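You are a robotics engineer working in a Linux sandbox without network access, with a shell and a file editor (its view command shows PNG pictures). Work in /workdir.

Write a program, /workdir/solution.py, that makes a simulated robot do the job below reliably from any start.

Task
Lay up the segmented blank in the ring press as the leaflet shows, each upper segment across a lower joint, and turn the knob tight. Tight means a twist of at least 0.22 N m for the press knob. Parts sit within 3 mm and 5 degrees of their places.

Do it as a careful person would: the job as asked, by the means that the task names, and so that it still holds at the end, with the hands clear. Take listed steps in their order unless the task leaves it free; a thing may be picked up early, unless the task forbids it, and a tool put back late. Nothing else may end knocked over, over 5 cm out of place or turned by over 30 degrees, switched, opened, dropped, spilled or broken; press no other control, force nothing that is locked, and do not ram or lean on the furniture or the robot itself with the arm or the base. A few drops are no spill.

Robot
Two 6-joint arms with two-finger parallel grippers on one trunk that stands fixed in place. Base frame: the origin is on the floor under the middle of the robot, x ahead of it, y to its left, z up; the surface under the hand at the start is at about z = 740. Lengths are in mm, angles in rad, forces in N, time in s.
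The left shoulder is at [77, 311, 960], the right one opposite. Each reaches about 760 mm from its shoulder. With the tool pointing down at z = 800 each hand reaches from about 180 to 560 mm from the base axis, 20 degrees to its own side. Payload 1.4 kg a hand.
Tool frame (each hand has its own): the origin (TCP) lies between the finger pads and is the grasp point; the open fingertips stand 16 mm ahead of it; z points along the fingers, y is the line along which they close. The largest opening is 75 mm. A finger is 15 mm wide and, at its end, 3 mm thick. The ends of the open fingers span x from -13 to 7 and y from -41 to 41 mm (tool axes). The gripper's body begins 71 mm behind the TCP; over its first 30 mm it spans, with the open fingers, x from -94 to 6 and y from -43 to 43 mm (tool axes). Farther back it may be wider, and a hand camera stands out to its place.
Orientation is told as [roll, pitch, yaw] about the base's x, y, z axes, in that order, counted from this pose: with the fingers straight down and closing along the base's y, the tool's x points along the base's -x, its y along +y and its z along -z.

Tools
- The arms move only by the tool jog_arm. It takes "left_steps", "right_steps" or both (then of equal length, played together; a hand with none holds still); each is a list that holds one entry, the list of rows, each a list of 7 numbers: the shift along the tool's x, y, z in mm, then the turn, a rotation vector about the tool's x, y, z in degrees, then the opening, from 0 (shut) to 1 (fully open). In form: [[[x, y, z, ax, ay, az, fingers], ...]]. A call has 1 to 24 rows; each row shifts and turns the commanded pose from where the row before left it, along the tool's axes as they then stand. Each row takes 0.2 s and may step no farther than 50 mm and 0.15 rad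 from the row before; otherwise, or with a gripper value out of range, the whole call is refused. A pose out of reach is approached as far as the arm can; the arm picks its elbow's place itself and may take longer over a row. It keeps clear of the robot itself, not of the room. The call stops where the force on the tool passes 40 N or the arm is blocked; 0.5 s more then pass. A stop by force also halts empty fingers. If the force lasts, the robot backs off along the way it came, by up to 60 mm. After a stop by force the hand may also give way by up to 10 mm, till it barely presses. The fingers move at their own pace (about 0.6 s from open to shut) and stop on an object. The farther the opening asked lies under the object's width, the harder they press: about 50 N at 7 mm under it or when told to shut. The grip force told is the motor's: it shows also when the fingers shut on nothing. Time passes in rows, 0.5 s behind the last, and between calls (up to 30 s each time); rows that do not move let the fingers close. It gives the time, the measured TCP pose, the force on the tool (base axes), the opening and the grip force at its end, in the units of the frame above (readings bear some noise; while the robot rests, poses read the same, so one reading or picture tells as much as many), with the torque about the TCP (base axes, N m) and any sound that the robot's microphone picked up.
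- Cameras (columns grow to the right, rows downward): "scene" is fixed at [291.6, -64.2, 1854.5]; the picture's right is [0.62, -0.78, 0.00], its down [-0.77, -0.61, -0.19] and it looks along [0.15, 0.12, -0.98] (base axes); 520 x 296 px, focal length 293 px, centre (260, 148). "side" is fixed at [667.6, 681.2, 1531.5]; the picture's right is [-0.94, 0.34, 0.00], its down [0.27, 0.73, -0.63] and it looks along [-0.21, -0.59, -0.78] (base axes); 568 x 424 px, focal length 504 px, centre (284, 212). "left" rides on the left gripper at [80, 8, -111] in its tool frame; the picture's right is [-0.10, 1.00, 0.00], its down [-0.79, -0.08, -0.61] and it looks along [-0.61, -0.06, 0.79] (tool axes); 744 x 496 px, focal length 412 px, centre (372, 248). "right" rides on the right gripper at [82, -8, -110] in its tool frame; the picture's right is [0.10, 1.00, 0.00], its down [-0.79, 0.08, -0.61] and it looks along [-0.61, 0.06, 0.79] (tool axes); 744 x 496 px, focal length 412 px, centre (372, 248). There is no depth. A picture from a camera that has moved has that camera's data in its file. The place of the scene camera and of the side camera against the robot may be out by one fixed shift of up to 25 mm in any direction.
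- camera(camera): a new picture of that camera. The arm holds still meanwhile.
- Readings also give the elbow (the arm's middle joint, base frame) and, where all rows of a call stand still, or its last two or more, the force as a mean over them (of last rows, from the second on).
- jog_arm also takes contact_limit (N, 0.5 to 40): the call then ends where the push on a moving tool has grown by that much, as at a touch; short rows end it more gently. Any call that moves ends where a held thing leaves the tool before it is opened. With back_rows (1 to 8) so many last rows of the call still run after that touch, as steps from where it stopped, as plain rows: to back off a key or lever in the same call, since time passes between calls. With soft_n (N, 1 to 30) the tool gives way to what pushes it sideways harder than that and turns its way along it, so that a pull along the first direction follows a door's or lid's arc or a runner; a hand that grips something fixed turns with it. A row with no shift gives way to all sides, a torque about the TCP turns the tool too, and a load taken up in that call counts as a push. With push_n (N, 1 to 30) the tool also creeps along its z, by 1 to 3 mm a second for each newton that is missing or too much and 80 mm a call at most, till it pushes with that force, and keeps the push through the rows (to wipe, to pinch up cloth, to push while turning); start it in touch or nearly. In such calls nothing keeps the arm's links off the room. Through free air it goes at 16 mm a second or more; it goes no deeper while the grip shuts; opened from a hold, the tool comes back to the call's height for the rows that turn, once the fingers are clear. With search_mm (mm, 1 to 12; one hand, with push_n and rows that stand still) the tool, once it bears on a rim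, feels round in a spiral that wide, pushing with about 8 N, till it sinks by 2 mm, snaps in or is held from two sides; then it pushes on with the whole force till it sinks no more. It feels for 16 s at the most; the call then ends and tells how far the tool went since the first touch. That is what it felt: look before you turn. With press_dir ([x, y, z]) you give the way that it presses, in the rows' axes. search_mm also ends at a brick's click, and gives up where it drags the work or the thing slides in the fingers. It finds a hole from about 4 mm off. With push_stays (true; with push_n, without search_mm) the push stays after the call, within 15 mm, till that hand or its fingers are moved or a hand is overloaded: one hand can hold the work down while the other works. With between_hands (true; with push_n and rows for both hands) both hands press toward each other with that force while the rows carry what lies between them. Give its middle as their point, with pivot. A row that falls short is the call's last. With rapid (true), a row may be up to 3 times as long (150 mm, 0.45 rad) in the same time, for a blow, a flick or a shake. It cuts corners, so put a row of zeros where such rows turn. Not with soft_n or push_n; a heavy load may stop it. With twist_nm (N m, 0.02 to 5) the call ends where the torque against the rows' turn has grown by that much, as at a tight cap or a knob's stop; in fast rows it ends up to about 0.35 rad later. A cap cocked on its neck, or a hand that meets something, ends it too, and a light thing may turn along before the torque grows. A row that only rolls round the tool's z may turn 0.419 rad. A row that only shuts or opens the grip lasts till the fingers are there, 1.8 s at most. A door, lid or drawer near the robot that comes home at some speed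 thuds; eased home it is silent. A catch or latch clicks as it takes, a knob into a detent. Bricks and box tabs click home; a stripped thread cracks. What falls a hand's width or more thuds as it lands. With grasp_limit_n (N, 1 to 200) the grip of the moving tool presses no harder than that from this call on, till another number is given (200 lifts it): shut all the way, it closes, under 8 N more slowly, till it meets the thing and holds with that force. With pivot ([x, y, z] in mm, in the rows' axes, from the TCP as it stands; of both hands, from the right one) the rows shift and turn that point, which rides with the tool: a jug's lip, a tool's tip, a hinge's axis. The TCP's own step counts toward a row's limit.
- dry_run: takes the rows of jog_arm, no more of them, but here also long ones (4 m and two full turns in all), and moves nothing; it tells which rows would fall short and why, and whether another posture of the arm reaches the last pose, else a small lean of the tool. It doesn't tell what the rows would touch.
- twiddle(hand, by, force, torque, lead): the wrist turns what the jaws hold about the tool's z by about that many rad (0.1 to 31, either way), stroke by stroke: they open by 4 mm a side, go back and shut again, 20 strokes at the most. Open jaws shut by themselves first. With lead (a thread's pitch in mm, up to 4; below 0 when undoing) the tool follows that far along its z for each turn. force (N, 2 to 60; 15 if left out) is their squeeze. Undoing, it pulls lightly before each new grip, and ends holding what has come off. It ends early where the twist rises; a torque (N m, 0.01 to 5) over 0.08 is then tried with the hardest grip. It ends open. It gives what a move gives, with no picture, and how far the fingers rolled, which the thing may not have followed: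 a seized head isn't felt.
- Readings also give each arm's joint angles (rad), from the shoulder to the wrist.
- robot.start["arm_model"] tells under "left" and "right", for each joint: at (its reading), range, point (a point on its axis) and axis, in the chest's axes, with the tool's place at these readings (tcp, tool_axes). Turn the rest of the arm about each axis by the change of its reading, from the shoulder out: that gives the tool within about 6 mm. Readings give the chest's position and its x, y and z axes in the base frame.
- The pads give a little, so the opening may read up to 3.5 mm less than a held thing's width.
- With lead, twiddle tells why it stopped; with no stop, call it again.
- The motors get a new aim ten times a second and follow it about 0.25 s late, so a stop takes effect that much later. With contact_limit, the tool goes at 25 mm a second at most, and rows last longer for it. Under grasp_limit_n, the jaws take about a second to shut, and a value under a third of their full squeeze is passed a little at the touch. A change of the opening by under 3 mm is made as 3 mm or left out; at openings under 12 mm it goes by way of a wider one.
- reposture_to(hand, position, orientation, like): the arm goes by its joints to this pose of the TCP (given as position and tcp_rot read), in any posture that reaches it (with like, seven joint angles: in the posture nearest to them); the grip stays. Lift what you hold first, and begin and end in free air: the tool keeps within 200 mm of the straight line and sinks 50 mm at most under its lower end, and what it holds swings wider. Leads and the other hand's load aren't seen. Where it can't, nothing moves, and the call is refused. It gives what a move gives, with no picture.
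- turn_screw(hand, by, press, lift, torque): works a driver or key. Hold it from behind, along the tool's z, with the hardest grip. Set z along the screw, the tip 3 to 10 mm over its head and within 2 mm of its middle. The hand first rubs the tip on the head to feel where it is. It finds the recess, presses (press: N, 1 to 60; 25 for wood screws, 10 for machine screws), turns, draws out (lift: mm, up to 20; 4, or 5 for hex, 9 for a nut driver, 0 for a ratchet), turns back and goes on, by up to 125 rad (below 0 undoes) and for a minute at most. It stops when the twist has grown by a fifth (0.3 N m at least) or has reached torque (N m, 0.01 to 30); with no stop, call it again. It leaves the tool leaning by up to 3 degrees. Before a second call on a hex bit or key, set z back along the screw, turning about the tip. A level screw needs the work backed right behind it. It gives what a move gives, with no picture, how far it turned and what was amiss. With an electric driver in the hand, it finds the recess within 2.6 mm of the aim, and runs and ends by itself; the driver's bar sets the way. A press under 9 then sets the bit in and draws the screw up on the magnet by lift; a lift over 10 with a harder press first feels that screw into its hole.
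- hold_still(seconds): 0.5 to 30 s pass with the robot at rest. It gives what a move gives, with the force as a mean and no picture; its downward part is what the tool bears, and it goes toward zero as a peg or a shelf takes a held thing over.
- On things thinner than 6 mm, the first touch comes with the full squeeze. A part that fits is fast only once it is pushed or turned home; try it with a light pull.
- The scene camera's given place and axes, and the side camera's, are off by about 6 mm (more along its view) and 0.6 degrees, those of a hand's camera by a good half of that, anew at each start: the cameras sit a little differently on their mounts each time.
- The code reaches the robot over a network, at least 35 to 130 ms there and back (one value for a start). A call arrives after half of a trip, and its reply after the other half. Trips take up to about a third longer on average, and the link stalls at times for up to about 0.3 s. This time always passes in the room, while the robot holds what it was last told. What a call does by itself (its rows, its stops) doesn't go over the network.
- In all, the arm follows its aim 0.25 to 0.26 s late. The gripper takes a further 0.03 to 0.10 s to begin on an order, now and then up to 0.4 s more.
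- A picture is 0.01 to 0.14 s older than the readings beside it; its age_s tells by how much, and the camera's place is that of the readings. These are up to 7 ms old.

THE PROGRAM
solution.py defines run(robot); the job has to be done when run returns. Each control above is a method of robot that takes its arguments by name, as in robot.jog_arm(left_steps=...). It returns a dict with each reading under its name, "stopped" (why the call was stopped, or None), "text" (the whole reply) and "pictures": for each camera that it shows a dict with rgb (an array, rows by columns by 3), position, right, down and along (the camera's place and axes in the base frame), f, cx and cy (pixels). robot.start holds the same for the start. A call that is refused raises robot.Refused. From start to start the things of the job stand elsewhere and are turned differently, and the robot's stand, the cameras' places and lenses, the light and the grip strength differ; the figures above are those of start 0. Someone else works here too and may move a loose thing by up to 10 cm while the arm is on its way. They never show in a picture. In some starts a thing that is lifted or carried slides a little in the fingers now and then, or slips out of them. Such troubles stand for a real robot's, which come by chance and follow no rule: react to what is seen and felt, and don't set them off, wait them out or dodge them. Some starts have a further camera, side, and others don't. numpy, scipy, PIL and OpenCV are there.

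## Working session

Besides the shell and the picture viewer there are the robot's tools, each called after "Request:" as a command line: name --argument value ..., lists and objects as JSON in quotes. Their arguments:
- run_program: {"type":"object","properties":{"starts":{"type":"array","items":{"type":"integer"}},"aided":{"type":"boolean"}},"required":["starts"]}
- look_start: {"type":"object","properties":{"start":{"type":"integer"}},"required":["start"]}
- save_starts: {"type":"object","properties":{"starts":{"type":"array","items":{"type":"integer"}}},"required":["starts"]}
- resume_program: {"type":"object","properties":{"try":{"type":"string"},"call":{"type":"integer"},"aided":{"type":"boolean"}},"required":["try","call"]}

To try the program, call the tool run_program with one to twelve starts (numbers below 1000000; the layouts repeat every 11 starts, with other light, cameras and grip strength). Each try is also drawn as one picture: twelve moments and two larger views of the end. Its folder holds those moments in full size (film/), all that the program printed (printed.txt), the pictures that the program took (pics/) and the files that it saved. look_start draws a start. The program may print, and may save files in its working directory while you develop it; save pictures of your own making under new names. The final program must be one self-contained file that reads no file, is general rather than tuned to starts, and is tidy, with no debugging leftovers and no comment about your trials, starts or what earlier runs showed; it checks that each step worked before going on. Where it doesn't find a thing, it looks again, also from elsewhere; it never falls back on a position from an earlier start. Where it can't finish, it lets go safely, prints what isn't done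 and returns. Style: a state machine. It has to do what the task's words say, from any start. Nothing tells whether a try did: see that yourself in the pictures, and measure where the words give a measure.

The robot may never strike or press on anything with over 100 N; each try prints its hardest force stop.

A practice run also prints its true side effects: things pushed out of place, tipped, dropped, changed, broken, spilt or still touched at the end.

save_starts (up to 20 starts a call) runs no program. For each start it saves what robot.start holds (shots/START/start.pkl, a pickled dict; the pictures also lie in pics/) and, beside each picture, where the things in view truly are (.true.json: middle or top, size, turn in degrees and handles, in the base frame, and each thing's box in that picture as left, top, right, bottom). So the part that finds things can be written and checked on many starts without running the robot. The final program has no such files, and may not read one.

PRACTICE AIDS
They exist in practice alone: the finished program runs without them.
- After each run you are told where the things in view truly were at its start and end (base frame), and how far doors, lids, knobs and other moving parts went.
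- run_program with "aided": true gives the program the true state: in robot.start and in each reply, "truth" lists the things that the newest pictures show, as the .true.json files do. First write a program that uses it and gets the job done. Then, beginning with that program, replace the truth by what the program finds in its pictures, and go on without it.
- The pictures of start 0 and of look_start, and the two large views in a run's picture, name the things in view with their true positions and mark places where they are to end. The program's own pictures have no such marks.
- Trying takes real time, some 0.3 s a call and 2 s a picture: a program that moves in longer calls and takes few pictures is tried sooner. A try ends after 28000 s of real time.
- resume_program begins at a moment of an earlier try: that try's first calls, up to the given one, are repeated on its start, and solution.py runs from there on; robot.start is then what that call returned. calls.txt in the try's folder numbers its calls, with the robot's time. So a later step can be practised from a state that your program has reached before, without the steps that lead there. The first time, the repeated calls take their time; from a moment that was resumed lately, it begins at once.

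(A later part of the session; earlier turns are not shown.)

```bash
cd /workdir && cat src/skills.py | head -420
```

```text
# --------------------------------------------------------------------------- moving and looking

class Mover:
    """Takes the arms around the scene and finds things with their cameras."""
    PRESS_VIEWS = ((330, 0, 15, 0), (300, 35, 35, 20), (240, 0, 60, -30), (300, -35, 35, 30), (360, -15, 45, -35), (250, 15, 45, 0))

    def __init__(self, robot):
        self.scene = Scene(robot)
        self.arms = self.scene.arms
        self.busy = list(self.arms)
        self.random = np.random.default_rng(0)

    def room(self, arm):
        other = self.scene.other(arm)
        return Room(self.scene, arm, [other.held], whole_hand(other.side, other.T, other.width))

    def move(self, arm, q, opening=None):
        """Takes the arm to the joints by a free way."""
        if arm.ease(q) < 0.5:
            raise Trouble(f"the {arm.name} arm does not reach that far")
        if arm not in self.busy:
            self.busy.append(arm)
        load = None if arm.held is None else apply(arm.in_hand, arm.held.shape.dots)
        arm.follow(self.room(arm).way(q, max(arm.width, opening or 0.0), load), opening=opening, corners=True)

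    def travel(self, arm, T, opening=None):
        """Takes the tool to the pose, the other arm having made room."""
        self.park(self.scene.other(arm))
        self.move(arm, arm.kin.inverse(T), opening)
        arm.regain()

    def withdraw(self, arm):
        arm.follow(Room(self.scene, arm).way_out(arm.width), 14)

    def clear(self, arm):
        """Lets go of anything that the hand does not carry, and takes it up out of the work."""
        if arm.held is None and arm.opening == 0 and arm.width > 3:
            arm.grip(arm.width + SPARE)
        if arm in self.busy and arm.T[2, 3] < MAT_Z + ROD_TOP + 30:
            self.withdraw(arm)

    def park(self, arm):
        if arm in self.busy:
            self.move(arm, arm.kin.inverse(tool_pose((290, 470 * arm.side, 950), 35 * arm.side, 10)))
            self.busy.remove(arm)

    def nearest_arm(self, spot):
        free = [arm for arm in self.arms if arm.held is None]
        return min(free, key=lambda arm: norm(spot - arm.kin.base))

    def look_at(self, arm, spot, distance, turn=0.0, steepest=15, spin=0.0, opening=0.0, alone=True):
        """A view of the spot, or None if the arm cannot get one."""
        if alone:
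            self.park(self.scene.other(arm))
        q = self.room(arm).viewpoint(spot, distance, turn, steepest, spin, opening)
        if q is None:
            return None
        self.move(arm, q)
        if arm.opening != opening:
            arm.grip(opening)
        return self.scene.look(arm)

    def calibrate(self):
        """Finds the press, and the errors of both arms from how they see it; tells whether all views agree."""
        scene, sightings = self.scene, []

        def sight(arm, view):
            fit = scene.sight_press(view) if view is not None else Fit(None)
            if fit.quality > 0.7:
                sightings.append((arm, arm.joints, inv(view.T) @ squared_up(fit.T)))
                scene.press = Thing(RING_PRESS, calibrate(self.arms, sightings)[0])
                if scene.first_sighting is None:
                    scene.first_sighting, scene.home = sightings[0], scene.press.T

        first_y = 60 if scene.press is None else scene.press.p[1]
        for distance, y in itertools.product((380, 320), (first_y, 220, -120, -260, 340)):
            spot = np.array([570, y, MAT_Z])
            if not sightings:
                sight(self.nearest_arm(spot), self.look_at(self.nearest_arm(spot), spot, distance))
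        if not sightings:
            return False
        first = sightings[0][0]
        for arm, views in ((first, self.PRESS_VIEWS[:-1]), (scene.other(first), self.PRESS_VIEWS), (first, self.PRESS_VIEWS[-1:])):
            for view in views:
                sight(arm, self.look_at(arm, scene.press.p + 20 * UP, *view))
        misses = calibrate(self.arms, sightings)[1]
        arm, joints, seen = scene.first_sighting
        home = arm.kin.forward(joints + arm.bend(joints)) @ arm.mount @ seen
        scene.given = scene.press.T
        scene.home = scene.given if norm((home - scene.given)[:2, 3]) < 10 else shift((*home[:2, 3], MAT_Z))
        LOG("CAL", len(sightings), misses.max(), scene.press.p, (scene.home - scene.given)[:2, 3])
        return misses.max() < 6 and all(sum(s[0] is arm for s in sightings) >= 3 for arm in self.arms)

    def survey(self):
        scene = self.scene
        for arm in sorted(self.arms, key=lambda arm: arm not in self.busy):
            ys = [y for y in scene.home[1, 3] + np.array([-360, -130, 130, 360]) if self.nearest_arm(np.array([500, y, MAT_Z])) is arm]
            for x, y in [(660, y) for y in ys] + [(370, y) for y in ys[::-1]]:
                view = self.look_at(arm, np.array([x, y, MAT_Z]), 340)
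                if view is not None:
                    scene.take_stock(view)

    def look_over(self, spot, forget=0.0, vary=0.0):
        """Takes stock of the things around the spot, afresh of those within forget (mm); vary picks another view."""
        scene, arm = self.scene, self.nearest_arm(spot)
        turn, steepest, spin = vary * self.random.uniform((-30, -10, -20), (30, 20, 20))
        view = (self.look_at(arm, spot, 265, turn, 25 + int(steepest), spin) or self.look_at(arm, spot, 320)
                or self.look_at(arm, spot, 400))
        if view is not None:
            stale = [t for t in scene.loose if norm((t.p - spot)[:2]) < forget]
            scene.forget(stale)
            scene.take_stock(view, thorough=True)
            for old, new in itertools.product(stale, scene.loose):
                if old.kind is new.kind and norm(old.p - new.p) < 45:
                    new.failures = max(new.failures, old.failures)

    def look_over_press(self, arm):
        """Finds the press from afar, and takes stock of what lies on it and around it."""
        scene, other = self.scene, self.scene.other(arm)
        turn, steepest = self.random.uniform((-25, 20), (25, 45))
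        for eye, view in itertools.product((arm, other), ((290, turn, int(steepest)), (330, 0, 25), (400, 25, 35))):
            view = self.look_at(eye, scene.press.p + 25 * UP, *view, opening=Arm.OPEN)
            if view is not None and self.sees_press(view, 12):
                return scene.take_stock(view, thorough=True)
        raise Trouble("the press is not to be seen")

    def sees_press(self, view, reach=6):
        """Corrects the pose of the press, which is sought farther off if it is not within reach (mm)."""
        scene, press = self.scene, self.scene.press
        fit = search(view, PRESS, [press.T], int(reach * view.scale_at(press.p)), (reach, reach, 3, 1.5, 1.5, 4), scene.bodies(press))
        if fit.quality < 0.6:
            LOG("press?", fit.quality)
            fit = max(fit, scene.sight_press(view), key=lambda fit: fit.quality)
        LOG("press", view, press, fit)
        if fit.quality < 0.55 or tilt_of(fit.T) > 5 * DEG:
            return False
        scene.move_press(squared_up(fit.T, yaw_of(press.T)))
        return True

    def refit(self, view, thing, reach):
        """Corrects the pose of a thing that lies within reach (mm) of where it was."""
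        if thing is self.scene.press:
            if not self.sees_press(view, reach):
                raise Trouble("the press is not where it was")
            return
        ray = unit(thing.p - view.eye)
        guesses = [shift(ray * depth) @ turned(thing.T, turn) for turn in (0, -6, 6) for depth in (0, -5, 5)]
        fit = search(view, thing.shape, guesses, int(reach * view.scale_at(thing.p)), (reach, reach, 4, 6, 6, 10),
                     self.scene.bodies(thing), keep=5)
        LOG("refit", view, thing, fit)
        if fit.quality < 0.5:
            raise Trouble(f"the {thing.kind.name} is not where it was")
        thing.T = fit.T

    def sight_held(self, arm, view, first=False):
        """Finds the held thing in the hand, where it may have slid and turned since it was last seen."""
        thing = arm.held
        thing.T = arm.T @ arm.in_hand
        fit = self.fit_sunk(view, thing) if thing.shape is KNOB else self.fit_held(arm, view, first)
        LOG("held", view, thing, fit)
        if fit.quality < 0.4:
            raise Trouble(f"the {thing.kind.name} is not in the hand as it should be")
        thing.T, arm.in_hand = fit.T, inv(arm.T) @ fit.T

    def fit_sunk(self, view, thing):
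        """The best fit of a held thing whose distance the picture does not show: it is taken to slide only downwards."""
        fits = [refine(view, thing.shape, lifted(thing.T, -sunk), (0.1, 0.1, 4, 0.3, 0.3, 0.5), self.scene.bodies(thing),
                       reaches=(3, 2.2, 1.6, 1.6)) for sunk in (0, -2, 2, 4, 6, 8)]
        return max(fits, key=lambda fit: fit.quality - 0.008 * abs(fit.T[2, 3] - thing.p[2]))

    def fit_held(self, arm, view, first):
        thing = arm.held
        shape, others, axes = HELD_SEGMENT if thing.shape is SEGMENT else thing.shape, self.scene.bodies(thing), arm.T[:3, :3]

        def sought(swings, depths, reach):
            ray, pixels = unit(thing.p - view.eye), int(reach * view.scale_at(thing.p))
            guesses = [arm.T @ pose(about(1, swing * DEG)) @ arm.in_hand for swing in swings]
            guesses += [shift(ray * depth) @ thing.T for depth in depths]
            fits = [search(view, shape, [guess], pixels, (reach, 1.0, reach, 2, 8, 2), others, axes) for guess in guesses]
            return max(fits, key=lambda fit: fit.quality - 0.02 * ((fit.T - thing.T)[:3, 3] @ axes[:, 1]) ** 2)

        fit = refine(view, shape, thing.T, (1.5, 0.5, 1.5, 1, 2, 1), others, axes, reaches=(2.2, 1.6, 1.6, 1.6))
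        afresh = sought((0, -3, 3), (-2.5, 2.5), 6)
        if afresh.quality > fit.quality + (0.0 if first else 0.1):
            fit = afresh
        if fit.quality < 0.55:
            wider = sought((0, -8, 8, -16, 16, -25, 25), (-6, 6), 12)
            fit = wider if wider.quality > fit.quality + 0.05 else fit
        return fit


# --------------------------------------------------------------------------- handling loose things

class Handler(Mover):
    """Picks things up, puts them down and slides them over the table."""

    def reach_down(self, arm, thing, G, opening):
        """Brings the open fingers around the thing, to the pose G in the frame of its stance."""
        grasps = thing.grasps
        self.travel(arm, lifted(thing.stance @ G, LIFT), opening)
        for _ in range(3):
            self.refit(self.scene.look(arm), thing, 16)
            if thing.grasps is not grasps:
                raise Trouble(f"the {thing.kind.name} does not lie as it seemed to")
            if norm((thing.stance @ G - arm.T)[:2, 3]) < 7:
                break
            arm.line(lifted(thing.stance @ G, LIFT - 4))
        goal = thing.stance @ G
        arm.line(lifted(goal, 2.5))
        arm.settle(goal, arm.weights(WORLD, (2.5, 2.5, 1.5, 3, 3, 3)))
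        LOG("at grasp", difference(goal, arm.T))

    def pick(self, arm, thing, g):
        """Takes the thing with its grasp number g and lifts it."""
        G, width = thing.grasps.T[g], thing.grasps.width[g]
        self.reach_down(arm, thing, G, width + SPARE)
        arm.grip(0.0)
        LOG("width", arm.width)
        if abs(arm.width + 1.0 - width) > 3.5:
            raise Trouble(f"the fingers missed the {thing.kind.name}")
        arm.held, thing.seat = thing, None
        arm.in_hand = inv(nudged(G, difference(thing.stance @ G, arm.T) * [1, 0, 1, 0, 1, 0])) @ thing.in_stance
        arm.line(lifted(arm.T, LIFT - 2), 14)
        self.sight_held(arm, self.scene.look(arm), first=True)

    def let_go(self, arm, spare=SPARE):
        thing, arm.held = arm.held, None
        thing.T = arm.T @ arm.in_hand
        arm.grip(arm.width + spare)

    def put_down(self, arm, goal, T):
        """Sets the held thing down on the table, with the tool at the goal and the thing near the pose T."""
        scene, thing = self.scene, arm.held
        self.travel(arm, lifted(goal, LIFT))
        self.sight_held(arm, scene.look(arm))
        arm.line(lifted(goal, -1.0 - min(scene.hover(thing.shape, goal @ arm.in_hand), 2.0)))
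        self.let_go(arm)
        thing.T = pose(T[:3, :3], (*thing.p[:2], T[2, 3]))
        self.withdraw(arm)
        self.refit(scene.look(arm), thing, 8)

    def tip_over(self, arm, goal, way):
        """Stands the held segment on an edge, leaning to its flat side, and draws the fingers the given way from under it."""
        scene, thing = self.scene, arm.held
        self.travel(arm, lifted(goal, LIFT))
        self.sight_held(arm, scene.look(arm))
        goal = lifted(goal, -min(scene.hover(thing.shape, goal @ arm.in_hand), 3.0))
        arm.line(lifted(goal, 2), 8)
        arm.land(goal[2, 3] - 0.5, 3)
        LOG("tipping", scene.hover(thing.shape, arm.T @ arm.in_hand), tilt_of(arm.T @ arm.in_hand) / DEG)
        self.let_go(arm, TIPPING_SPARE)
        arm.line(shift(30 * way) @ arm.T, 6)
        self.withdraw(arm)

    def set_aside(self, arm):
        """Sets the held thing down as it is turned, on the freest spot of the table within reach."""
        scene, thing = self.scene, arm.held
        tools = shift(scene.spots - (arm.T @ arm.in_hand)[:3, 3]) @ arm.T
        tools = shift(-np.outer(scene.hover(thing.shape, tools @ arm.in_hand), UP)) @ tools
        room = Room(scene, arm)
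        free = room.reach(tools) * scene.may_lie(scene.spots) * room.gaps(scene.spots + 12 * UP)
        goal = tools[(free + 0.01 * room.reach(tools)).argmax()]
        self.put_down(arm, goal, goal @ arm.in_hand)

    def rake(self, thing, arm, T, stroke):
        """Sets the shut fingers behind the thing at the pose T and draws them along the stroke."""
        before = thing.p
        self.travel(arm, lifted(T, 26), 0.0)
        self.refit(self.scene.look(arm), thing, 16)
        T = shift(thing.p - before) @ T
        arm.line(T, 7)
        arm.settle(T, arm.weights(WORLD, (3, 3, 2, 4, 4, 4)), 2)
        path = [(0.3, 0.0), (0.65, 0.0), (1.0, 0.0), (0.93, 3.0), (0.9, LIFT)]
        arm.trace([shift(share * stroke + height * UP) @ T for share, height in path], 6)
        arm.regain()
        thing.T = shift(stroke - 12 * unit(stroke)) @ thing.T

    def draw_press(self, arm, g, goal):
        """Slides the press by its rod to the goal."""
        scene, G = self.scene, ROD_GRASPS.T[g]
        self.reach_down(arm, scene.press, G, 30.0)
        arm.grip(0.0)
        LOG("width", arm.width)
        if not 3 < arm.width < 11:
            raise Trouble("the fingers missed the rod")
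        hold, aim = inv(scene.press.T) @ arm.T, goal
        for _ in range(5):
            arm.line(aim @ hold, 6)
            guess = arm.T @ inv(hold)
            scene.move_press(pose(about(2, yaw_of(guess)), (*guess[:2, 3], MAT_Z)))
            self.refit(scene.look(arm), scene.press, 14)
            miss = difference(scene.press.T, goal)
            LOG("DRAWN", miss)
            if norm(miss[:2]) < 6 and abs(miss[5]) < 3 * DEG:
                break
            hold = inv(scene.press.T) @ arm.T
            aim = nudged(goal, 0.3 * miss * [1, 1, 0, 0, 0, 1])
        arm.grip(30.0)
        self.refit(scene.look(arm), scene.press, 8)
        self.withdraw(arm)


# --------------------------------------------------------------------------- building up in the press

class Worker(Handler):
    """Lays the parts in the press and turns the knob."""
    TWIST, KNOB_GRIP, STEADYING_FORCE = 0.3, 12.0, 10.0
    # How far (degrees) the knob surely runs from the rod's end before it bears on the hub, and how far it has run.
    FREE_TURN, turned = 1760.0, 0.0

    def tool_for(self, arm, T):
        """The pose of the tool that puts the held thing at the pose T in the press's frame."""
        return self.scene.press.T @ T @ inv(arm.in_hand)

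    def sight_over_press(self, arm, reach=6):
        """Finds the held thing and the press in one picture of the hand's own camera."""
        view = self.scene.look(arm)
        self.sight_held(arm, view)
        self.refit(view, self.scene.press, reach)

    def hold_at(self, arm, T, slack, sight, height=0.0, looks=5):
        """Brings the held thing by sight to a pose in the press's frame, or to a height from which to land there."""
        scene = self.scene
        for left in range(looks, -1, -1):
            sight(arm)
            goal, weights = arm.above(self.tool_for(arm, T), height), arm.weights((scene.press.T @ T)[:3, :3], slack, height > 0)
            misses = weights @ arm.twist(arm.T, goal)
            LOG("hold", difference(scene.press.T @ T, arm.held.T), misses.round(1).tolist())
            if np.abs(misses).max() < 1.15 or not left:
                return
            if (goal - arm.T)[2, 3] > 1.4 * slack[2]:
                arm.line(lifted(goal, 2), 7)
            arm.settle(goal, weights)

    def touch_down(self, arm, T):
        """Sets the held segment down on the lower ring near the pose T, again if it is off along the ring."""
        for attempt in range(3):
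            if attempt:
                arm.line(lifted(arm.T, 7), 5)
            self.hold_at(arm, T, (0.6, 1.5, 2.0, 2.0, 1.5, 1.8), self.sight_over_press, 5.5)
            arm.land(self.tool_for(arm, T)[2, 3])
            self.sight_over_press(arm)
            miss = difference(self.scene.press.T @ T, arm.held.T)
            LOG("landed", miss)
            if abs(miss[0]) < 1.0 + 0.4 * attempt and abs(miss[1]) < 3.0 and miss[2] < 2.4:
                return

    def draw_in(self, arm, T):
        """Closes the fingers once more on the segment they have let go, which draws it in to the pose T."""
        scene = self.scene
        for left in range(4, -1, -1):
            goal = lifted(self.tool_for(arm, T), 1.5)
            weights = arm.weights((scene.press.T @ T)[:3, :3], (2.0, 0.5, 2.5, 2.5, 4.0, 1.1))
            LOG("draw in", (weights @ arm.twist(arm.T, goal)).round(1).tolist())
            if np.abs(weights @ arm.twist(arm.T, goal)).max() < 1.15 or not left:
                break
            arm.settle(goal, weights)
            self.refit(scene.look(arm), scene.press, 6)
        arm.grip(0.0)
        LOG("width", arm.width)
        arm.grip(WIDE + SPARE - 2)

    def between_neighbours(self, seat):
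        """How far along the ring and outwards from an upper seat a segment has some play between its neighbours."""
        scene = self.scene
        neighbours = [t.body for t in scene.laid if seat.adjoins(t.seat)]

        def merit(place):
            play = scene.gap(SEGMENT, scene.press.T @ seat.near(*place), neighbours)
            return min(play, 0.8) - 0.1 * math.hypot(place[0], place[1] - 0.6) ** 2

        return max(itertools.product(np.arange(-3, 4) * 0.3, np.arange(2, 6) * 0.3), key=merit)

    def fit_laid(self, view, thing):
        """The best fit of a segment in or on its seat, and whether it lies flat there."""
        seat, press, others = thing.seat, self.scene.press.T, self.scene.bodies(thing)
        places = [press @ seat.near(along, 0.5 * seat.layer) for along in (0, -2, 2)]
        spread = (2, 2, 0.3, 0.3, 0.3, 3) if seat.layer else (1, 0.6, 0.3, 0.3, 0.3, 1)
        flat = search(view, SEGMENT, places, 4 + 3 * seat.layer, spread, others, places[0][:3, :3])
        leans = ((1.5, 3, 14, 0), (-1.5, 3, -14, 0), (0, 2.5, 0, -6), (0, 2.5, 0, 6), (2, 5.6, 0, 0))
        if seat.layer:
            leans = ((-5, 0, 0, 0), (6, 0, 0, 0), (2, 6, 0, 14), (2, 6, 0, -14))
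        fits = [search(view, SEGMENT, [press @ seat.near(0, *lean)], 7, (3, 3, 3, 6, 6, 3), others) for lean in leans]
        fit = max(fits, key=lambda fit: fit.quality)
        LOG("fits", flat.quality, difference(press @ seat.T, flat.T), fit.quality, difference(press @ seat.T, fit.T))
        fit = flat if flat.quality > fit.quality - 0.06 else fit
        LOG("laid", view, thing, fit)
        offset = difference(press @ seat.T, fit.T)
        return fit, offset, fit.quality > 0.33 and offset[2] < 3.6 and norm(offset[3:5]) < 7.5 * DEG

    def lay_segment(self, arm, seat):
        """Lays the held segment in its seat; it comes down outside its neighbours and goes in from there."""
        scene, thing = self.scene, arm.held
        up = 5.5 if seat.layer else 9.0
        aside = 6.5 if any(seat.adjoins(t.seat) for t in scene.laid) else 0.0
        self.travel(arm, self.tool_for(arm, seat.near(out=aside, up=LIFT + 3)))
        self.sight_over_press(arm, 12)
        if not Room(scene, arm).space(self.tool_for(arm, seat.near(up=up)), arm.width + SPARE - 4):
            raise Trouble(f"the {thing.kind.name} is held in a way that leaves the hand no room")
        for attempt in range(2):
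            above = self.tool_for(arm, seat.near(out=aside, up=LIFT))
            if attempt or norm((above - arm.T)[:3, 3]) > 12:
                arm.line(above)
            if aside:
                arm.settle(above, arm.weights((scene.press.T @ seat.T)[:3, :3], (1.5, 3, 6, 3, 3, 2)))
            goal = self.tool_for(arm, seat.near(out=aside, up=up + 2))
            arm.line(goal, 8)
            if (arm.T - goal)[2, 3] < 7.5:
                break
        else:
            raise Trouble(f"something is in the way of the {thing.kind.name}")
        if seat.layer:
            along, out = self.between_neighbours(seat)
            self.touch_down(arm, seat.near(along, 5.0 if aside else out))
            miss = difference(scene.press.T @ seat.near(along, out), thing.T)
            self.let_go(arm)
            if abs(miss[1]) > 0.8 or abs(miss[5]) > 1.6 * DEG:
                self.draw_in(arm, seat.near(along, out))
```

```bash
cd /workdir && sed -n 421,660p src/skills.py
```

```text
        else:
            self.hold_at(arm, seat.near(up=up), (0.8, 0.65, 2.0, 2.5, 1.5, 1.3), self.sight_over_press)
            LOG("rel", difference(scene.press.T @ seat.T, thing.T))
            self.let_go(arm)
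        thing.seat, thing.T = seat, scene.press.T @ seat.T
        view = scene.look(arm)
        self.refit(view, scene.press, 6)
        fit, offset, flat = self.fit_laid(view, thing)
        LOG("LAID", thing.kind.name[:3], SEATS.index(seat), offset, flat)
        thing.T = fit.T
        if not flat or norm(offset[:2]) > 3.0:
            thing.seat, thing.failures = None, thing.failures + 1
        self.withdraw(arm)

    def inspect(self, layer):
        """Looks at a layer with both cameras and frees the seats whose segments do not sit; tells whether all do."""
        scene = self.scene
        sightings = {thing: [] for thing in scene.laid if thing.seat.layer == layer}
        for arm in sorted(self.arms, key=lambda arm: arm not in self.busy):
            view = self.look_at(arm, scene.press.p + 30 * UP, 245, steepest=20, opening=Arm.OPEN)
            if view is not None and self.sees_press(view, 12):
                for thing, seen in sightings.items():
                    seen.append(self.fit_laid(view, thing))
        for thing, seen in sightings.items():
            if not seen:
                raise Trouble("the press is not to be seen")
            weights = np.array([(fit.quality * fit.seen + 0.01) ** 3 for fit, _, _ in seen])
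            offsets, flats = (np.array([sighting[i] for sighting in seen]) for i in (1, 2))
            offset = np.average(offsets, 0, weights * np.where(flats, 1.0, 0.3))
            LOG("insp", SEATS.index(thing.seat), *[x for s in seen for x in (s[0].quality, s[0].seen, s[1])])
            thing.T = nudged(scene.press.T @ thing.seat.T, offset)
            allowed = min(2.1 + 0.2 * thing.failures, 2.5) if layer and len(sightings) < 8 else 2.5
            if weights @ flats < 0.25 * weights.sum() or norm(offset[:2]) > allowed or abs(offset[5]) > 3.5 * DEG:
                LOG("UNSEATED", SEATS.index(thing.seat), offset)
                thing.seat, thing.failures = None, thing.failures + 1
        return all(thing.seat for thing in sightings)

    def sight_from_aside(self, arm):
        """Places the press against the held thing as the other arm's camera sees the two."""
        scene, thing = self.scene, arm.held
        view = scene.look(scene.other(arm))
        thing.T = expected = arm.T @ arm.in_hand
        guesses = [shift(unit(thing.p - view.eye) * depth) @ expected for depth in (0, -6, 6, -12, 12)]
        fit = search(view, thing.shape, guesses, int(16 * view.scale_at(thing.p)), (12, 12, 8, 4, 4, 0.1), keep=5)
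        LOG("held", view, thing, fit)
        if fit.quality < 0.5:
            raise Trouble(f"the {thing.kind.name} is not to be seen over the rod")
        thing.T = fit.T
        scene.move_press(fit.T @ inv(expected) @ scene.press.T)
        self.refit(view, scene.press, 16)
        scene.move_press(expected @ inv(fit.T) @ scene.press.T)
        thing.T = expected

    def watch(self, arm):
        """Has the other arm look at the rod from its side."""
        watcher = self.scene.other(arm)
        for view in ((290, 0, 45), (320, 0, 40), (290, 20 * watcher.side, 45), (370, 0, 45)):
            if self.look_at(watcher, self.scene.press.p + 60 * UP, *view, alone=False) is not None:
                return
        raise Trouble(f"the {watcher.name} camera gets no view of the rod")

    def lay_plate(self, arm, seat, turn):
        """Threads the held plate on the rod and lowers it on the ring."""
        scene, thing = self.scene, arm.held

        def at(up):
            return turned(seat.near(up=up), turn)

        def height():
            return difference(scene.press.T @ seat.T, thing.T)[2]

        self.travel(arm, self.tool_for(arm, at(seat.travel + 22)))
        self.sight_held(arm, scene.look(arm))
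        self.watch(arm)
        self.sight_from_aside(arm)
        for _ in range(7):
            arm.line(self.tool_for(arm, at(seat.travel + 5)), 6)
            self.hold_at(arm, at(seat.travel + 3), (0.6, 0.6, 1.6, 1.2, 1.2, 20), self.sight_from_aside)
            arm.line(self.tool_for(arm, at(seat.travel - 12)), 4)
            self.sight_from_aside(arm)
            LOG("PLATE", difference(scene.press.T @ at(seat.travel), thing.T))
            if height() < seat.travel - 3.5:
                break
        else:
            raise Trouble("the plate does not go on the rod")
        for over in (0, 3, 7, 12):
            before = height()
            arm.line(self.tool_for(arm, at(-over)), 5)
            self.sight_from_aside(arm)
            LOG("PLATE", difference(scene.press.T @ at(0), thing.T))
            if height() < 1.5 or before - 1.0 < height() < 4.0:
                break
        self.let_go(arm)
        thing.seat, thing.T = seat, scene.press.T @ at(0)
        self.withdraw(arm)
        view = scene.look(scene.other(arm))
        self.refit(view, scene.press, 16)
        self.refit(view, thing, 6)
        LOG("LAID plate", difference(scene.press.T @ at(0), thing.T))
        if height() > 3.5 or tilt_of(thing.T) > 4 * DEG:
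            thing.seat = None
            raise Trouble("the plate does not lie flat on the ring")
        thing.T = pose(about(2, yaw_of(thing.T)), thing.p)

    def sight_over_plate(self, arm, reach=6):
        """Finds the plate's hub, and with it the rod, and the knob if it is held, with the hand's own camera."""
        scene = self.scene
        view, plate = scene.look(arm), scene.the(TOP_PLATE)
        if arm.held is not None:
            self.sight_held(arm, view)
        guesses = [shift(unit(plate.p - view.eye) * depth) @ plate.T for depth in reach * np.array([0, -0.5, 0.5, -1, 1])]
        others = scene.bodies(plate, *(t for t in scene.laid if t.shape is SEGMENT))
        fit = search(view, PLATE, guesses, int(reach * view.scale_at(plate.p)), (reach, reach, 4, 1, 1, 0.1), others, keep=5)
        LOG("plate", view, plate, fit)
        if fit.quality < 0.45:
            raise Trouble("the plate is not where it was")
        scene.move_press(shift(apply(fit.T, PLATE_TOP * UP) - apply(plate.T, PLATE_TOP * UP)) @ scene.press.T)
        return view

    def turn_knob(self, arm, degrees, sink, **options):
        """Turns the gripped knob clockwise about the rod, aiming to sink meanwhile (mm); tells whether the twist rose."""
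        knob, before = self.scene.the(STAR_KNOB), arm.T
        shares = np.linspace(0, 1, int(degrees / 8) + 2)[1:]
        shifts = np.outer(shares, -(sink + degrees * PITCH / 360) * UP)
        poses = pose(about(2, -shares * degrees * DEG), knob.p + shifts) @ shift(-knob.p) @ before
        try:
            arm.trace(poses, **options)
        except Stopped as stop:
            LOG("TWIST", stop, arm.moment * 100)
            if "torque" not in str(stop):
                raise
            return True
        finally:
            motion = arm.T @ inv(before)
            knob.T, self.turned = rigid(motion @ knob.T), self.turned - yaw_of(motion) / DEG
        return False

    def start_knob(self, arm, seat, start, length):
        """Sets the held knob on the rod's end and gives it a first turn, which a light pull has to prove."""
        scene, knob = self.scene, arm.held
        on_end = turned(seat.near(up=seat.travel), start)
        self.travel(arm, self.tool_for(arm, lifted(on_end, 22)))
        self.sight_over_plate(arm, 12)
        ahead = unit((inv(scene.press.T) @ arm.T @ arm.mount)[:3, 2] * (1, 1, 0))
        for aside in (0, 2.2, -2.2, 0, 4, -4):
            T = shift(aside * ahead) @ on_end
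            arm.line(self.tool_for(arm, lifted(T, 8)), 8)
            self.hold_at(arm, T, (0.8, 0.8, 1.8, 1.5, 1.5, 8), self.sight_over_plate, 4.5)
            arm.land(self.tool_for(arm, T)[2, 3] - 1.5, 3)
            LOG("KNOB", difference(scene.press.T @ on_end, arm.T @ arm.in_hand))
            self.turned = 0.0
            self.turn_knob(arm, min(length, 60), 4.0, step=25)
            low = arm.T
            LOG("KNOB", difference(scene.press.T @ on_end, arm.T @ arm.in_hand))
            arm.line(lifted(low, 8), 3)
            LOG("KNOB rise", (arm.T - low)[:3, 3])
            if (arm.T - low)[2, 3] < 2.8:
                self.let_go(arm)
                knob.seat = seat
                return self.withdraw(arm)
            arm.line(lifted(arm.T, 5))
        raise Trouble("the knob does not take the thread")

    def sight_knob(self, arm):
        """Finds the knob on the rod; returns its offset from its seat on the hub."""
        scene, knob = self.scene, self.scene.the(STAR_KNOB)
        view = self.sight_over_plate(arm, 10)
        place = scene.press.T @ knob.seat.T
        level = pose(about(2, yaw_of(knob.T)), (*place[:2, 3], knob.p[2]))
        fit = search(view, KNOB, list(turned(level, (0, -15, 15, 30))), 8, (1.5, 1.5, 3, 1, 1, 15), scene.bodies(knob), keep=4)
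        LOG("knob", view, knob, fit)
        if fit.quality < 0.4:
            raise Trouble("the knob is not on the rod")
        knob.T = pose(about(2, yaw_of(fit.T)), fit.T[:3, 3])
        return difference(place, knob.T)

    def steady(self, arm, T):
        """Sets the shut fingers on the plate, at the pose T, and leaves them pressing on it."""
        self.travel(arm, lifted(T, LIFT), 0.0)
        arm.line(lifted(T, 4), 8)
        arm.land(T[2, 3] - 4, 3)
        arm.bear_down(self.STEADYING_FORCE)
        LOG("STEADY", (arm.T - T)[:3, 3], REC.reply[arm.name + "_wrist_force"])
        if (T - arm.T)[2, 3] > 12:
            raise Trouble("the fingers missed the plate")

    def stroke(self, arm, degrees):
        """One stroke at the knob with a light grip; tells whether the twist has stopped it, and a slow second try too.

        The strokes are quick while the knob runs freely, since the upper ring creeps as long as the fingers hold it.
        """
        knob, helper = self.scene.the(STAR_KNOB), self.scene.other(arm)
        pace = dict(step=90, rapid=True) if self.turned + degrees < self.FREE_TURN else dict(step=36, twist_nm=self.TWIST)
        try:
            arm.grip(0.0, grasp_limit_n=self.KNOB_GRIP)
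            if not self.turn_knob(arm, degrees, 0.0, release=KNOB_OPENING, **pace):
                return False
            helper.command, before = helper.reading, self.turned
            tight = self.turn_knob(arm, 20, 0.0, step=9, opening=0.0, twist_nm=self.TWIST) and self.turned < before + 16
            LOG("again", self.turned - before, arm.width)
            if not tight:
                helper.bear_down(self.STEADYING_FORCE)
            return tight
        finally:
            arm.grip(KNOB_OPENING, grasp_limit_n=200)

    def tighten(self, arm, G, start, length, prop):
        """Turns the knob down till it is tight, while the other hand, at the pose prop, steadies the plate."""
        scene, knob, helper = self.scene, self.scene.the(STAR_KNOB), self.scene.other(arm)
        LOG("STROKES", arm.name, round(tilt_of(G) / DEG), start, length)

        def tool(turn, up=1.5):
            return pose(about(2, yaw_of(scene.press.T) + turn * DEG), knob.p + up * UP) @ G

        self.steady(helper, prop)
        self.move(arm, arm.kin.inverse(tool(start, 25)), KNOB_OPENING)
        arm.regain()
        self.sight_knob(arm)
        arm.line(tool(start))
        heights = []
        while len(heights) < 8 or heights[-1] < heights[-8] - 0.5:
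            offset = self.sight_knob(arm)
            heights.append(offset[2])
            turn, place, before = start - (start + 12 - offset[5] / DEG) % 60 + 12, knob.p, self.turned
            if abs(turn - start) > 14:
                arm.line(tool(turn))
            arm.settle(tool(turn), arm.weights(WORLD, (2, 2, 2, 4, 4, 5)), 2)
            tight = self.stroke(arm, max(turn - start + length, 20.0))
            LOG("STROKE", offset, round(turn - start), round(self.turned), knob.p - place, scene.press.p[:2], REC.reply[helper.name + "_wrist_force"][2])
            knob.T = pose(about(2, yaw_of(knob.T)), place - (self.turned - before) * PITCH / 360 * UP)
            if tight and offset[2] < 3.0:
                self.withdraw(arm)
                return self.park(arm)
            arm.trace([tool(t) for t in np.linspace(turn - self.turned + before, start, 12)[1:]], 48)
        raise Trouble("the knob neither goes down nor gets tight")
```

```bash
cd /workdir && cat src/job.py && cat tmp/harness.py build.sh
```

```text
# --------------------------------------------------------------------------- the job

class Job:
    """The state machine: each state does its part and returns the next state, or None at the end."""
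    MOST_STATES, MOST_FAILURES, MOST_SEARCHES = 500, 12, 27

    def __init__(self, worker):
        self.worker, self.scene = worker, worker.scene
        self.planner = Planner(self.scene)
        self.transfer, self.press_goal = None, None
        self.inspected, self.tight, self.undone = set(), False, "the work took too many steps"
        self.calibrations = self.searches = self.troubles_in_a_row = 0
        self.spot = np.array([570, 0, MAT_Z])

    def run(self, state):
        for _ in range(self.MOST_STATES):
            if state is None:
                break
            try:
                LOG("state", state.__name__)
                state = state()
                self.troubles_in_a_row = 0
            except Trouble as trouble:
                LOG("TROUBLE", trouble)
                self.troubles_in_a_row += 1
                state = self.recover if self.troubles_in_a_row < 6 else self.give_up(trouble)
            if STOP(self): break  # dev
        self.finish()

    def give_up(self, why):
        self.undone = why

    def calibrate(self):
        self.calibrations += 1
        if self.worker.calibrate() or self.calibrations > 3:
            return self.survey if self.scene.press is not None else self.give_up("the press was not found")
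        return self.calibrate

    def survey(self):
        self.worker.survey()
        LOG("FOUND", len(self.scene.things), [k.name for k in self.scene.missing()])
        return self.choose

    def search(self):
        """Looks on the press, or where the table has been seen least."""
        self.searches += 1
        if self.searches % 3 == 0:
            self.worker.look_over_press(self.scene.arms[self.searches % 2])
        else:
            self.worker.look_over(self.scene.least_seen(self.spot), vary=1.0)
        LOG("SEARCH", [k.name for k in self.scene.missing()])
        return self.choose

    def choose(self):
        """Decides what has to be done next."""
        save(self.worker, self)  # dev
        scene, planner = self.scene, self.planner
        self.transfer, seats = None, scene.next_seats()
        if not seats:
            return self.tighten
        for thing in [scene.press, *scene.things]:
            if thing.failures > self.MOST_FAILURES:
                return self.give_up(f"the {thing.kind.name} could not be handled")
        kind = seats[0].kind
        things = [t for t in scene.loose if t.kind is kind]
        if not scene.missing():
            self.searches = 0
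        elif self.searches < (self.MOST_SEARCHES // 3 if things else self.MOST_SEARCHES):
            return self.search
        if not things:
            return self.give_up(f"no further {kind.name} was found")
        if scene.strays:
            stray = max(scene.strays, key=lambda t: t.p[2] - 5 * t.failures)
            return self.bring([stray], scene.seats_for(stray, seats))
        if kind in (MAPLE, PADAUK, TOP_PLATE) and kind not in self.inspected and not any(t.kind is kind for t in scene.laid):
            return self.inspect
        if self.press_goal is None and planner.press_ease(scene.press.T[None])[0] < 15 - 2 * scene.press.failures:
            self.press_goal = planner.working_pose()
        if self.press_goal is not None:
            blockers = planner.blockers(self.press_goal)
            return self.shift_aside(blockers[0]) if blockers else self.draw_press
        for thing in scene.loose:
            if thing.failures < self.MOST_FAILURES / 2 and (not thing.upright or planner.handiness(thing) < 0.3):
                return self.shift_aside(thing)
        return self.bring(things, seats)

    def bring(self, things, seats):
        """Has one of the things laid in one of the seats, or else put where it can be taken from."""
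        ready = [t for t in things if seats and t.kind is seats[0].kind and t.upright]
        self.transfer = self.planner.direct(ready, seats) if ready else None
        if self.transfer is not None:
            return self.pick
        return self.shift_aside(min(things, key=lambda t: norm(t.p - self.scene.press.p) + 100 * t.failures))

    def staging(self, thing, begun=None):
        scene = self.scene
        seats = next(step for step in [scene.next_seats(), *map(scene.open_seats, LEAFLET)] if step and step[0].kind is thing.kind)
        return self.planner.staging(thing, seats, scene.press.T if self.press_goal is None else self.press_goal, begun)

    def shift_aside(self, thing):
        """Has the thing put on a free spot, or raked if it cannot be grasped."""
        thing.failures += 0.5
        self.transfer = self.staging(thing)
        if self.transfer is not None:
            return self.pick
        self.transfer, self.spot = Transfer(thing), thing.p
        if thing in self.scene.strays and self.scene.press.failures < self.MOST_FAILURES / 3:
            self.scene.press.failures += 1
            raise Trouble(f"the {thing.kind.name} on the press cannot be grasped")
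        return self.rake

    def pick(self):
        transfer = self.transfer
        self.spot = transfer.thing.p
        LOG("pick", transfer.thing.kind.name[:3], transfer.thing.p.round(), transfer.arm.name, transfer.grasp, transfer.seat and SEATS.index(transfer.seat))
        self.worker.pick(transfer.arm, transfer.thing, transfer.grasp)
        if transfer.seat is None:
            return self.put_down
        return {TOP_PLATE: self.lay_plate, STAR_KNOB: self.start_knob}.get(transfer.thing.kind, self.lay_segment)

    def put_down(self):
        transfer = self.transfer
        self.spot, goal = transfer.T[:3, 3], transfer.T @ transfer.grasps.T[transfer.grasp]
        if transfer.T[2, 2] > 0.8:
            self.worker.put_down(transfer.arm, goal, transfer.T @ transfer.in_stance)
        else:
            self.worker.tip_over(transfer.arm, goal, transfer.T[:3, 2])
            self.worker.look_over(self.spot, 40)
            LOG("TIPPED", *[(t.p - self.spot, round(tilt_of(t.T) / DEG)) for t in self.scene.loose if norm(t.p - self.spot) < 60])
        LOG("STAGED", transfer.thing.kind.name[:3], transfer.thing.p.round())
        return self.choose

    def lay_segment(self):
        self.inspected.clear()
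        self.spot = self.scene.press.p
        self.worker.lay_segment(self.transfer.arm, self.transfer.seat)
        return self.choose

    def inspect(self):
        if self.worker.inspect(max(t.seat.layer for t in self.scene.laid)):
            self.inspected.add(self.scene.next_seats()[0].kind)
        return self.choose

    def lay_plate(self):
        arm, seat = self.transfer.arm, self.transfer.seat
        self.spot = self.scene.press.p
        self.worker.lay_plate(arm, seat, self.planner.best_turn(arm, seat))
        return self.choose

    def start_knob(self):
        arm, seat = self.transfer.arm, self.transfer.seat
        start, length, _ = self.planner.swing(arm, inv(arm.in_hand), seat.travel + 22)
        if not length:
            raise Trouble("the knob is held in a way that does not reach the rod")
        self.spot = self.scene.press.p
        self.worker.start_knob(arm, seat, start, length)
        return self.choose

    def tighten(self):
        knob = self.scene.the(STAR_KNOB)
        self.transfer, self.spot = Transfer(knob), self.scene.press.p
        arm, G, start, length = self.planner.knob_stroke()
        prop = self.planner.prop(arm, G, start, length) if length else None
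        if prop is None or knob.failures > self.MOST_FAILURES:
            return self.give_up("the knob could not be turned")
        PROBE(self, "before")  # dev
        self.worker.tighten(arm, G, start, length, prop)
        self.tight = True
        LOG("TIGHT", self.worker.turned)
        PROBE(self, "after")  # dev
        return None

    def rake(self):
        thing = self.transfer.thing
        plan = self.planner.rake(thing)
        if plan is None:
            raise Trouble(f"the {thing.kind.name} is out of reach")
        before = thing.p  # dev
        LOG("RAKE", thing.kind.name[:3], thing.p.round(), round(tilt_of(thing.T) / DEG), plan[0].name, plan[2][:2].round(), round(tilt_of(plan[1]) / DEG))
        self.worker.rake(thing, *plan)
        self.worker.look_over(thing.p, 30, vary=0.5)
        LOG("  NOW", *[(t.p - before, round(tilt_of(t.T) / DEG)) for t in self.scene.loose if t.kind is thing.kind and norm(t.p - thing.p) < 80])
        return self.choose

    def draw_press(self):
        self.transfer, self.press_goal = self.planner.rod_grasp(self.press_goal), None
        self.spot = self.scene.press.p
        self.scene.press.failures += 1
        if self.transfer is None:
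            raise Trouble("the press is out of reach")
        self.worker.draw_press(self.transfer.arm, self.transfer.grasp, self.transfer.T)
        return self.choose

    def recover(self):
        """After any trouble: frees the hands and looks again at the press and at the place of the trouble."""
        scene, worker, transfer = self.scene, self.worker, self.transfer
        if scene.press is None:
            return self.calibrate
        if transfer is not None:
            transfer.thing.failures += 1
        for arm in scene.arms:
            if arm.held is not None and arm.width < 12:
                LOG("LOST", arm.held.kind.name)
                scene.forget([arm.held])
                self.spot, arm.held = arm.T[:3, 3] * (1, 1, 0) + MAT_Z * UP, None
                scene.unseen[:] = 1.0
            worker.clear(arm)
        if transfer is not None and transfer.arm is not None and transfer.arm.held is not None:
            if self.staging(transfer.thing, transfer) is None:
                return self.give_up(f"there is no room to put the {transfer.thing.kind.name} down")
            return self.put_back
        return self.look_again

    def put_back(self):
        self.put_down()
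        return self.look_again

    def look_again(self):
        scene = self.scene
        self.transfer, self.searches = None, 0
        self.inspected.clear()
        scene.forget(scene.strays)
        if norm((self.spot - scene.press.p)[:2]) > 90:
            self.worker.look_over(self.spot, 35, vary=1.0)
        self.worker.look_over_press(scene.arms[self.worker.random.integers(2)])
        return self.choose

    def finish(self):
        """Takes the hands away, empty, and tells what is not done."""
        for arm in self.scene.arms:
            try:
                self.worker.clear(arm)
                if arm.held is not None:
                    self.worker.set_aside(arm)
                self.worker.park(arm)
            except Trouble as trouble:
                print(f"The {arm.name} hand is not clear: {trouble}.")
        if not self.tight:
            left = [seat.kind.name for step in LEAFLET for seat in self.scene.open_seats(step)]
            print(f"Not done: {self.undone}. Not laid: {', '.join(left) or 'nothing'}. The knob is not known to be tight.")


# ---- dev harness
import pickle, os, time
np.set_printoptions(precision=1, suppress=True, linewidth=200)
class Rec:
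    def __init__(s, robot): s.r = robot; s.start = robot.start; s.Refused = robot.Refused; s.n = 0; s.t = robot.start['time']; s.truth = None; s.reply = robot.start
    def __getattr__(s, name):
        def call(**kw):
            s.n += 1; r = getattr(s.r, name)(**kw); s.t = r.get('time', s.t); s.truth = r.get('truth', s.truth)
            if name != 'camera': s.reply = r
            return r
        return call
SEATS = [None] + sum(LEAFLET, [])
REC = None; VERB = 1; OUT = None; NPIC = [0]
def LOG(tag, *a):
    if len(a) == 3 and isinstance(a[0], View):
        view, thing, fit = a
        if getattr(view, 'im', None) is None: view.im = np.ascontiguousarray(cv2.resize(view.smooth[:, :, ::-1].astype(np.uint8), None, fx=1.5, fy=1.5)); view.k = REC.n
        o = Outline(view, thing.shape, fit.T, [] if tag == 'held' else REC.W.scene.bodies(thing), 5.0)
        for p in (o.seen_at(fit.T)[0] if len(o) else []): cv2.circle(view.im, tuple(int(((x + .5) * 1.5 - .5) * 16) for x in p), 12, (0, 255, 0) if tag != 'press' else (255, 0, 255), -1, cv2.LINE_AA, 4)
        cv2.imwrite(f'v{view.k:04d}.jpg', view.im[::-1, ::-1])
        d = difference(thing.T, fit.T); d[3:] /= DEG
        txt = f'{tag} q{fit.quality:.2f} s{fit.seen:.2f} d{d}'
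    else:
        txt = tag + ' ' + ' '.join(str(np.r_[x[:3], x[3:] / DEG]) if isinstance(x, np.ndarray) and x.shape == (6,) else '%.2f' % x if isinstance(x, float) else str(x) for x in a)
    line = f'[{REC.n} {REC.t:.0f}s] {txt}'
    open('log.txt', 'a').write(line + '\n')
    if tag in PRINTED: print(line)
def save(W, J=None):
    S = W.scene
    arms = [{k: v for k, v in a.__dict__.items() if k not in ('robot', 'kin', 'told', 'held')} | dict(held=S.things.index(a.held) if a.held else None) for a in S.arms]
    extra = {k: v for k, v in S.__dict__.items() if isinstance(v, (np.ndarray, float, int))}
    pickle.dump(dict(arms=arms, press=S.press.T, extra=extra, things=[(t.kind.name, t.T, t.trust, SEATS.index(t.seat)) for t in S.things], job=J and dict(inspected=[k.name for k in J.inspected], searches=J.searches, spot=J.spot, pf=S.press.failures, f=[t.failures for t in S.things]), busy=[S.arms.index(a) for a in W.busy], n=REC.n, start=REC.first), open(f'state{REC.n}.pkl', 'wb'))
    LOG('saved', REC.n)
def begin(robot, resume=None):
    global REC
    REC = Rec(robot); REC.first = {k: v for k, v in robot.start.items()}
    if resume:
        D = pickle.load(open(resume, 'rb')); REC.start = REC.first = D['start']; REC.n = D['n']
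    REC.W = W = Worker(REC); S = W.scene
    if resume:
        kinds = {k.name: k for k in PARTS}; S.press = Thing(RING_PRESS, D['press']); S.__dict__.update(D['extra'])
        for k, T, trust, st in D['things']: S.things.append(Thing(kinds[k], T, trust)); S.things[-1].seat = SEATS[st]
        for a, d in zip(S.arms, D['arms']):
            a.__dict__.update(d); a.set_errors(a.errors); a.held = None if d['held'] is None else S.things[d['held']]
        W.busy = [S.arms[i] for i in D['busy']]; W.saved = D.get('job')
    return W
LIMIT = [2500, 12]
def STOP(J):
    if REC.t > LIMIT[0] or open('log.txt').read().count('TROUBLE') > LIMIT[1]: print('dev limit'); return True
    return False
PRINTED = ('TROUBLE', 'REFUSED', 'LOST')
def PROBE(*a): pass
def job_of(W):
    J = Job(W); d = getattr(W, 'saved', None)
    if d:
        J.inspected = {k for k in PARTS if k.name in d['inspected']}; J.searches = d['searches']; J.spot = d['spot']; W.scene.press.failures = d['pf']
        for t, f in zip(W.scene.things, d['f']): t.failures = f
    return J
RESUME = None
def run(robot):
    W = begin(robot, RESUME); J = job_of(W)
    if RESUME: return J.run(J.choose)
    for a in W.scene.arms: a.mount = find_mount(a, robot.start['pictures'][a.name]).T
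    J.run(J.calibrate)
_tap = Arm.tap
def tap_logged(a, steps, learn=True):
    q, T = a.q, a.T; _tap(a, steps, learn)
    open('taps.txt', 'a').write(' '.join('%.3f' % x for x in [REC.n, a.side, learn, a.held is not None, *(q / DEG), *(steps / DEG), *((a.q - q) / DEG), *(a.T - T)[:3, 3]]) + '\n')
Arm.tap = tap_logged
#!/bin/sh
cd /workdir; cat src/kin.py src/vis.py src/shapes.py src/arm.py src/colour.py src/grasp.py src/scene.py src/plan.py src/choose.py src/skills.py src/job.py "$@" > solution.py
```

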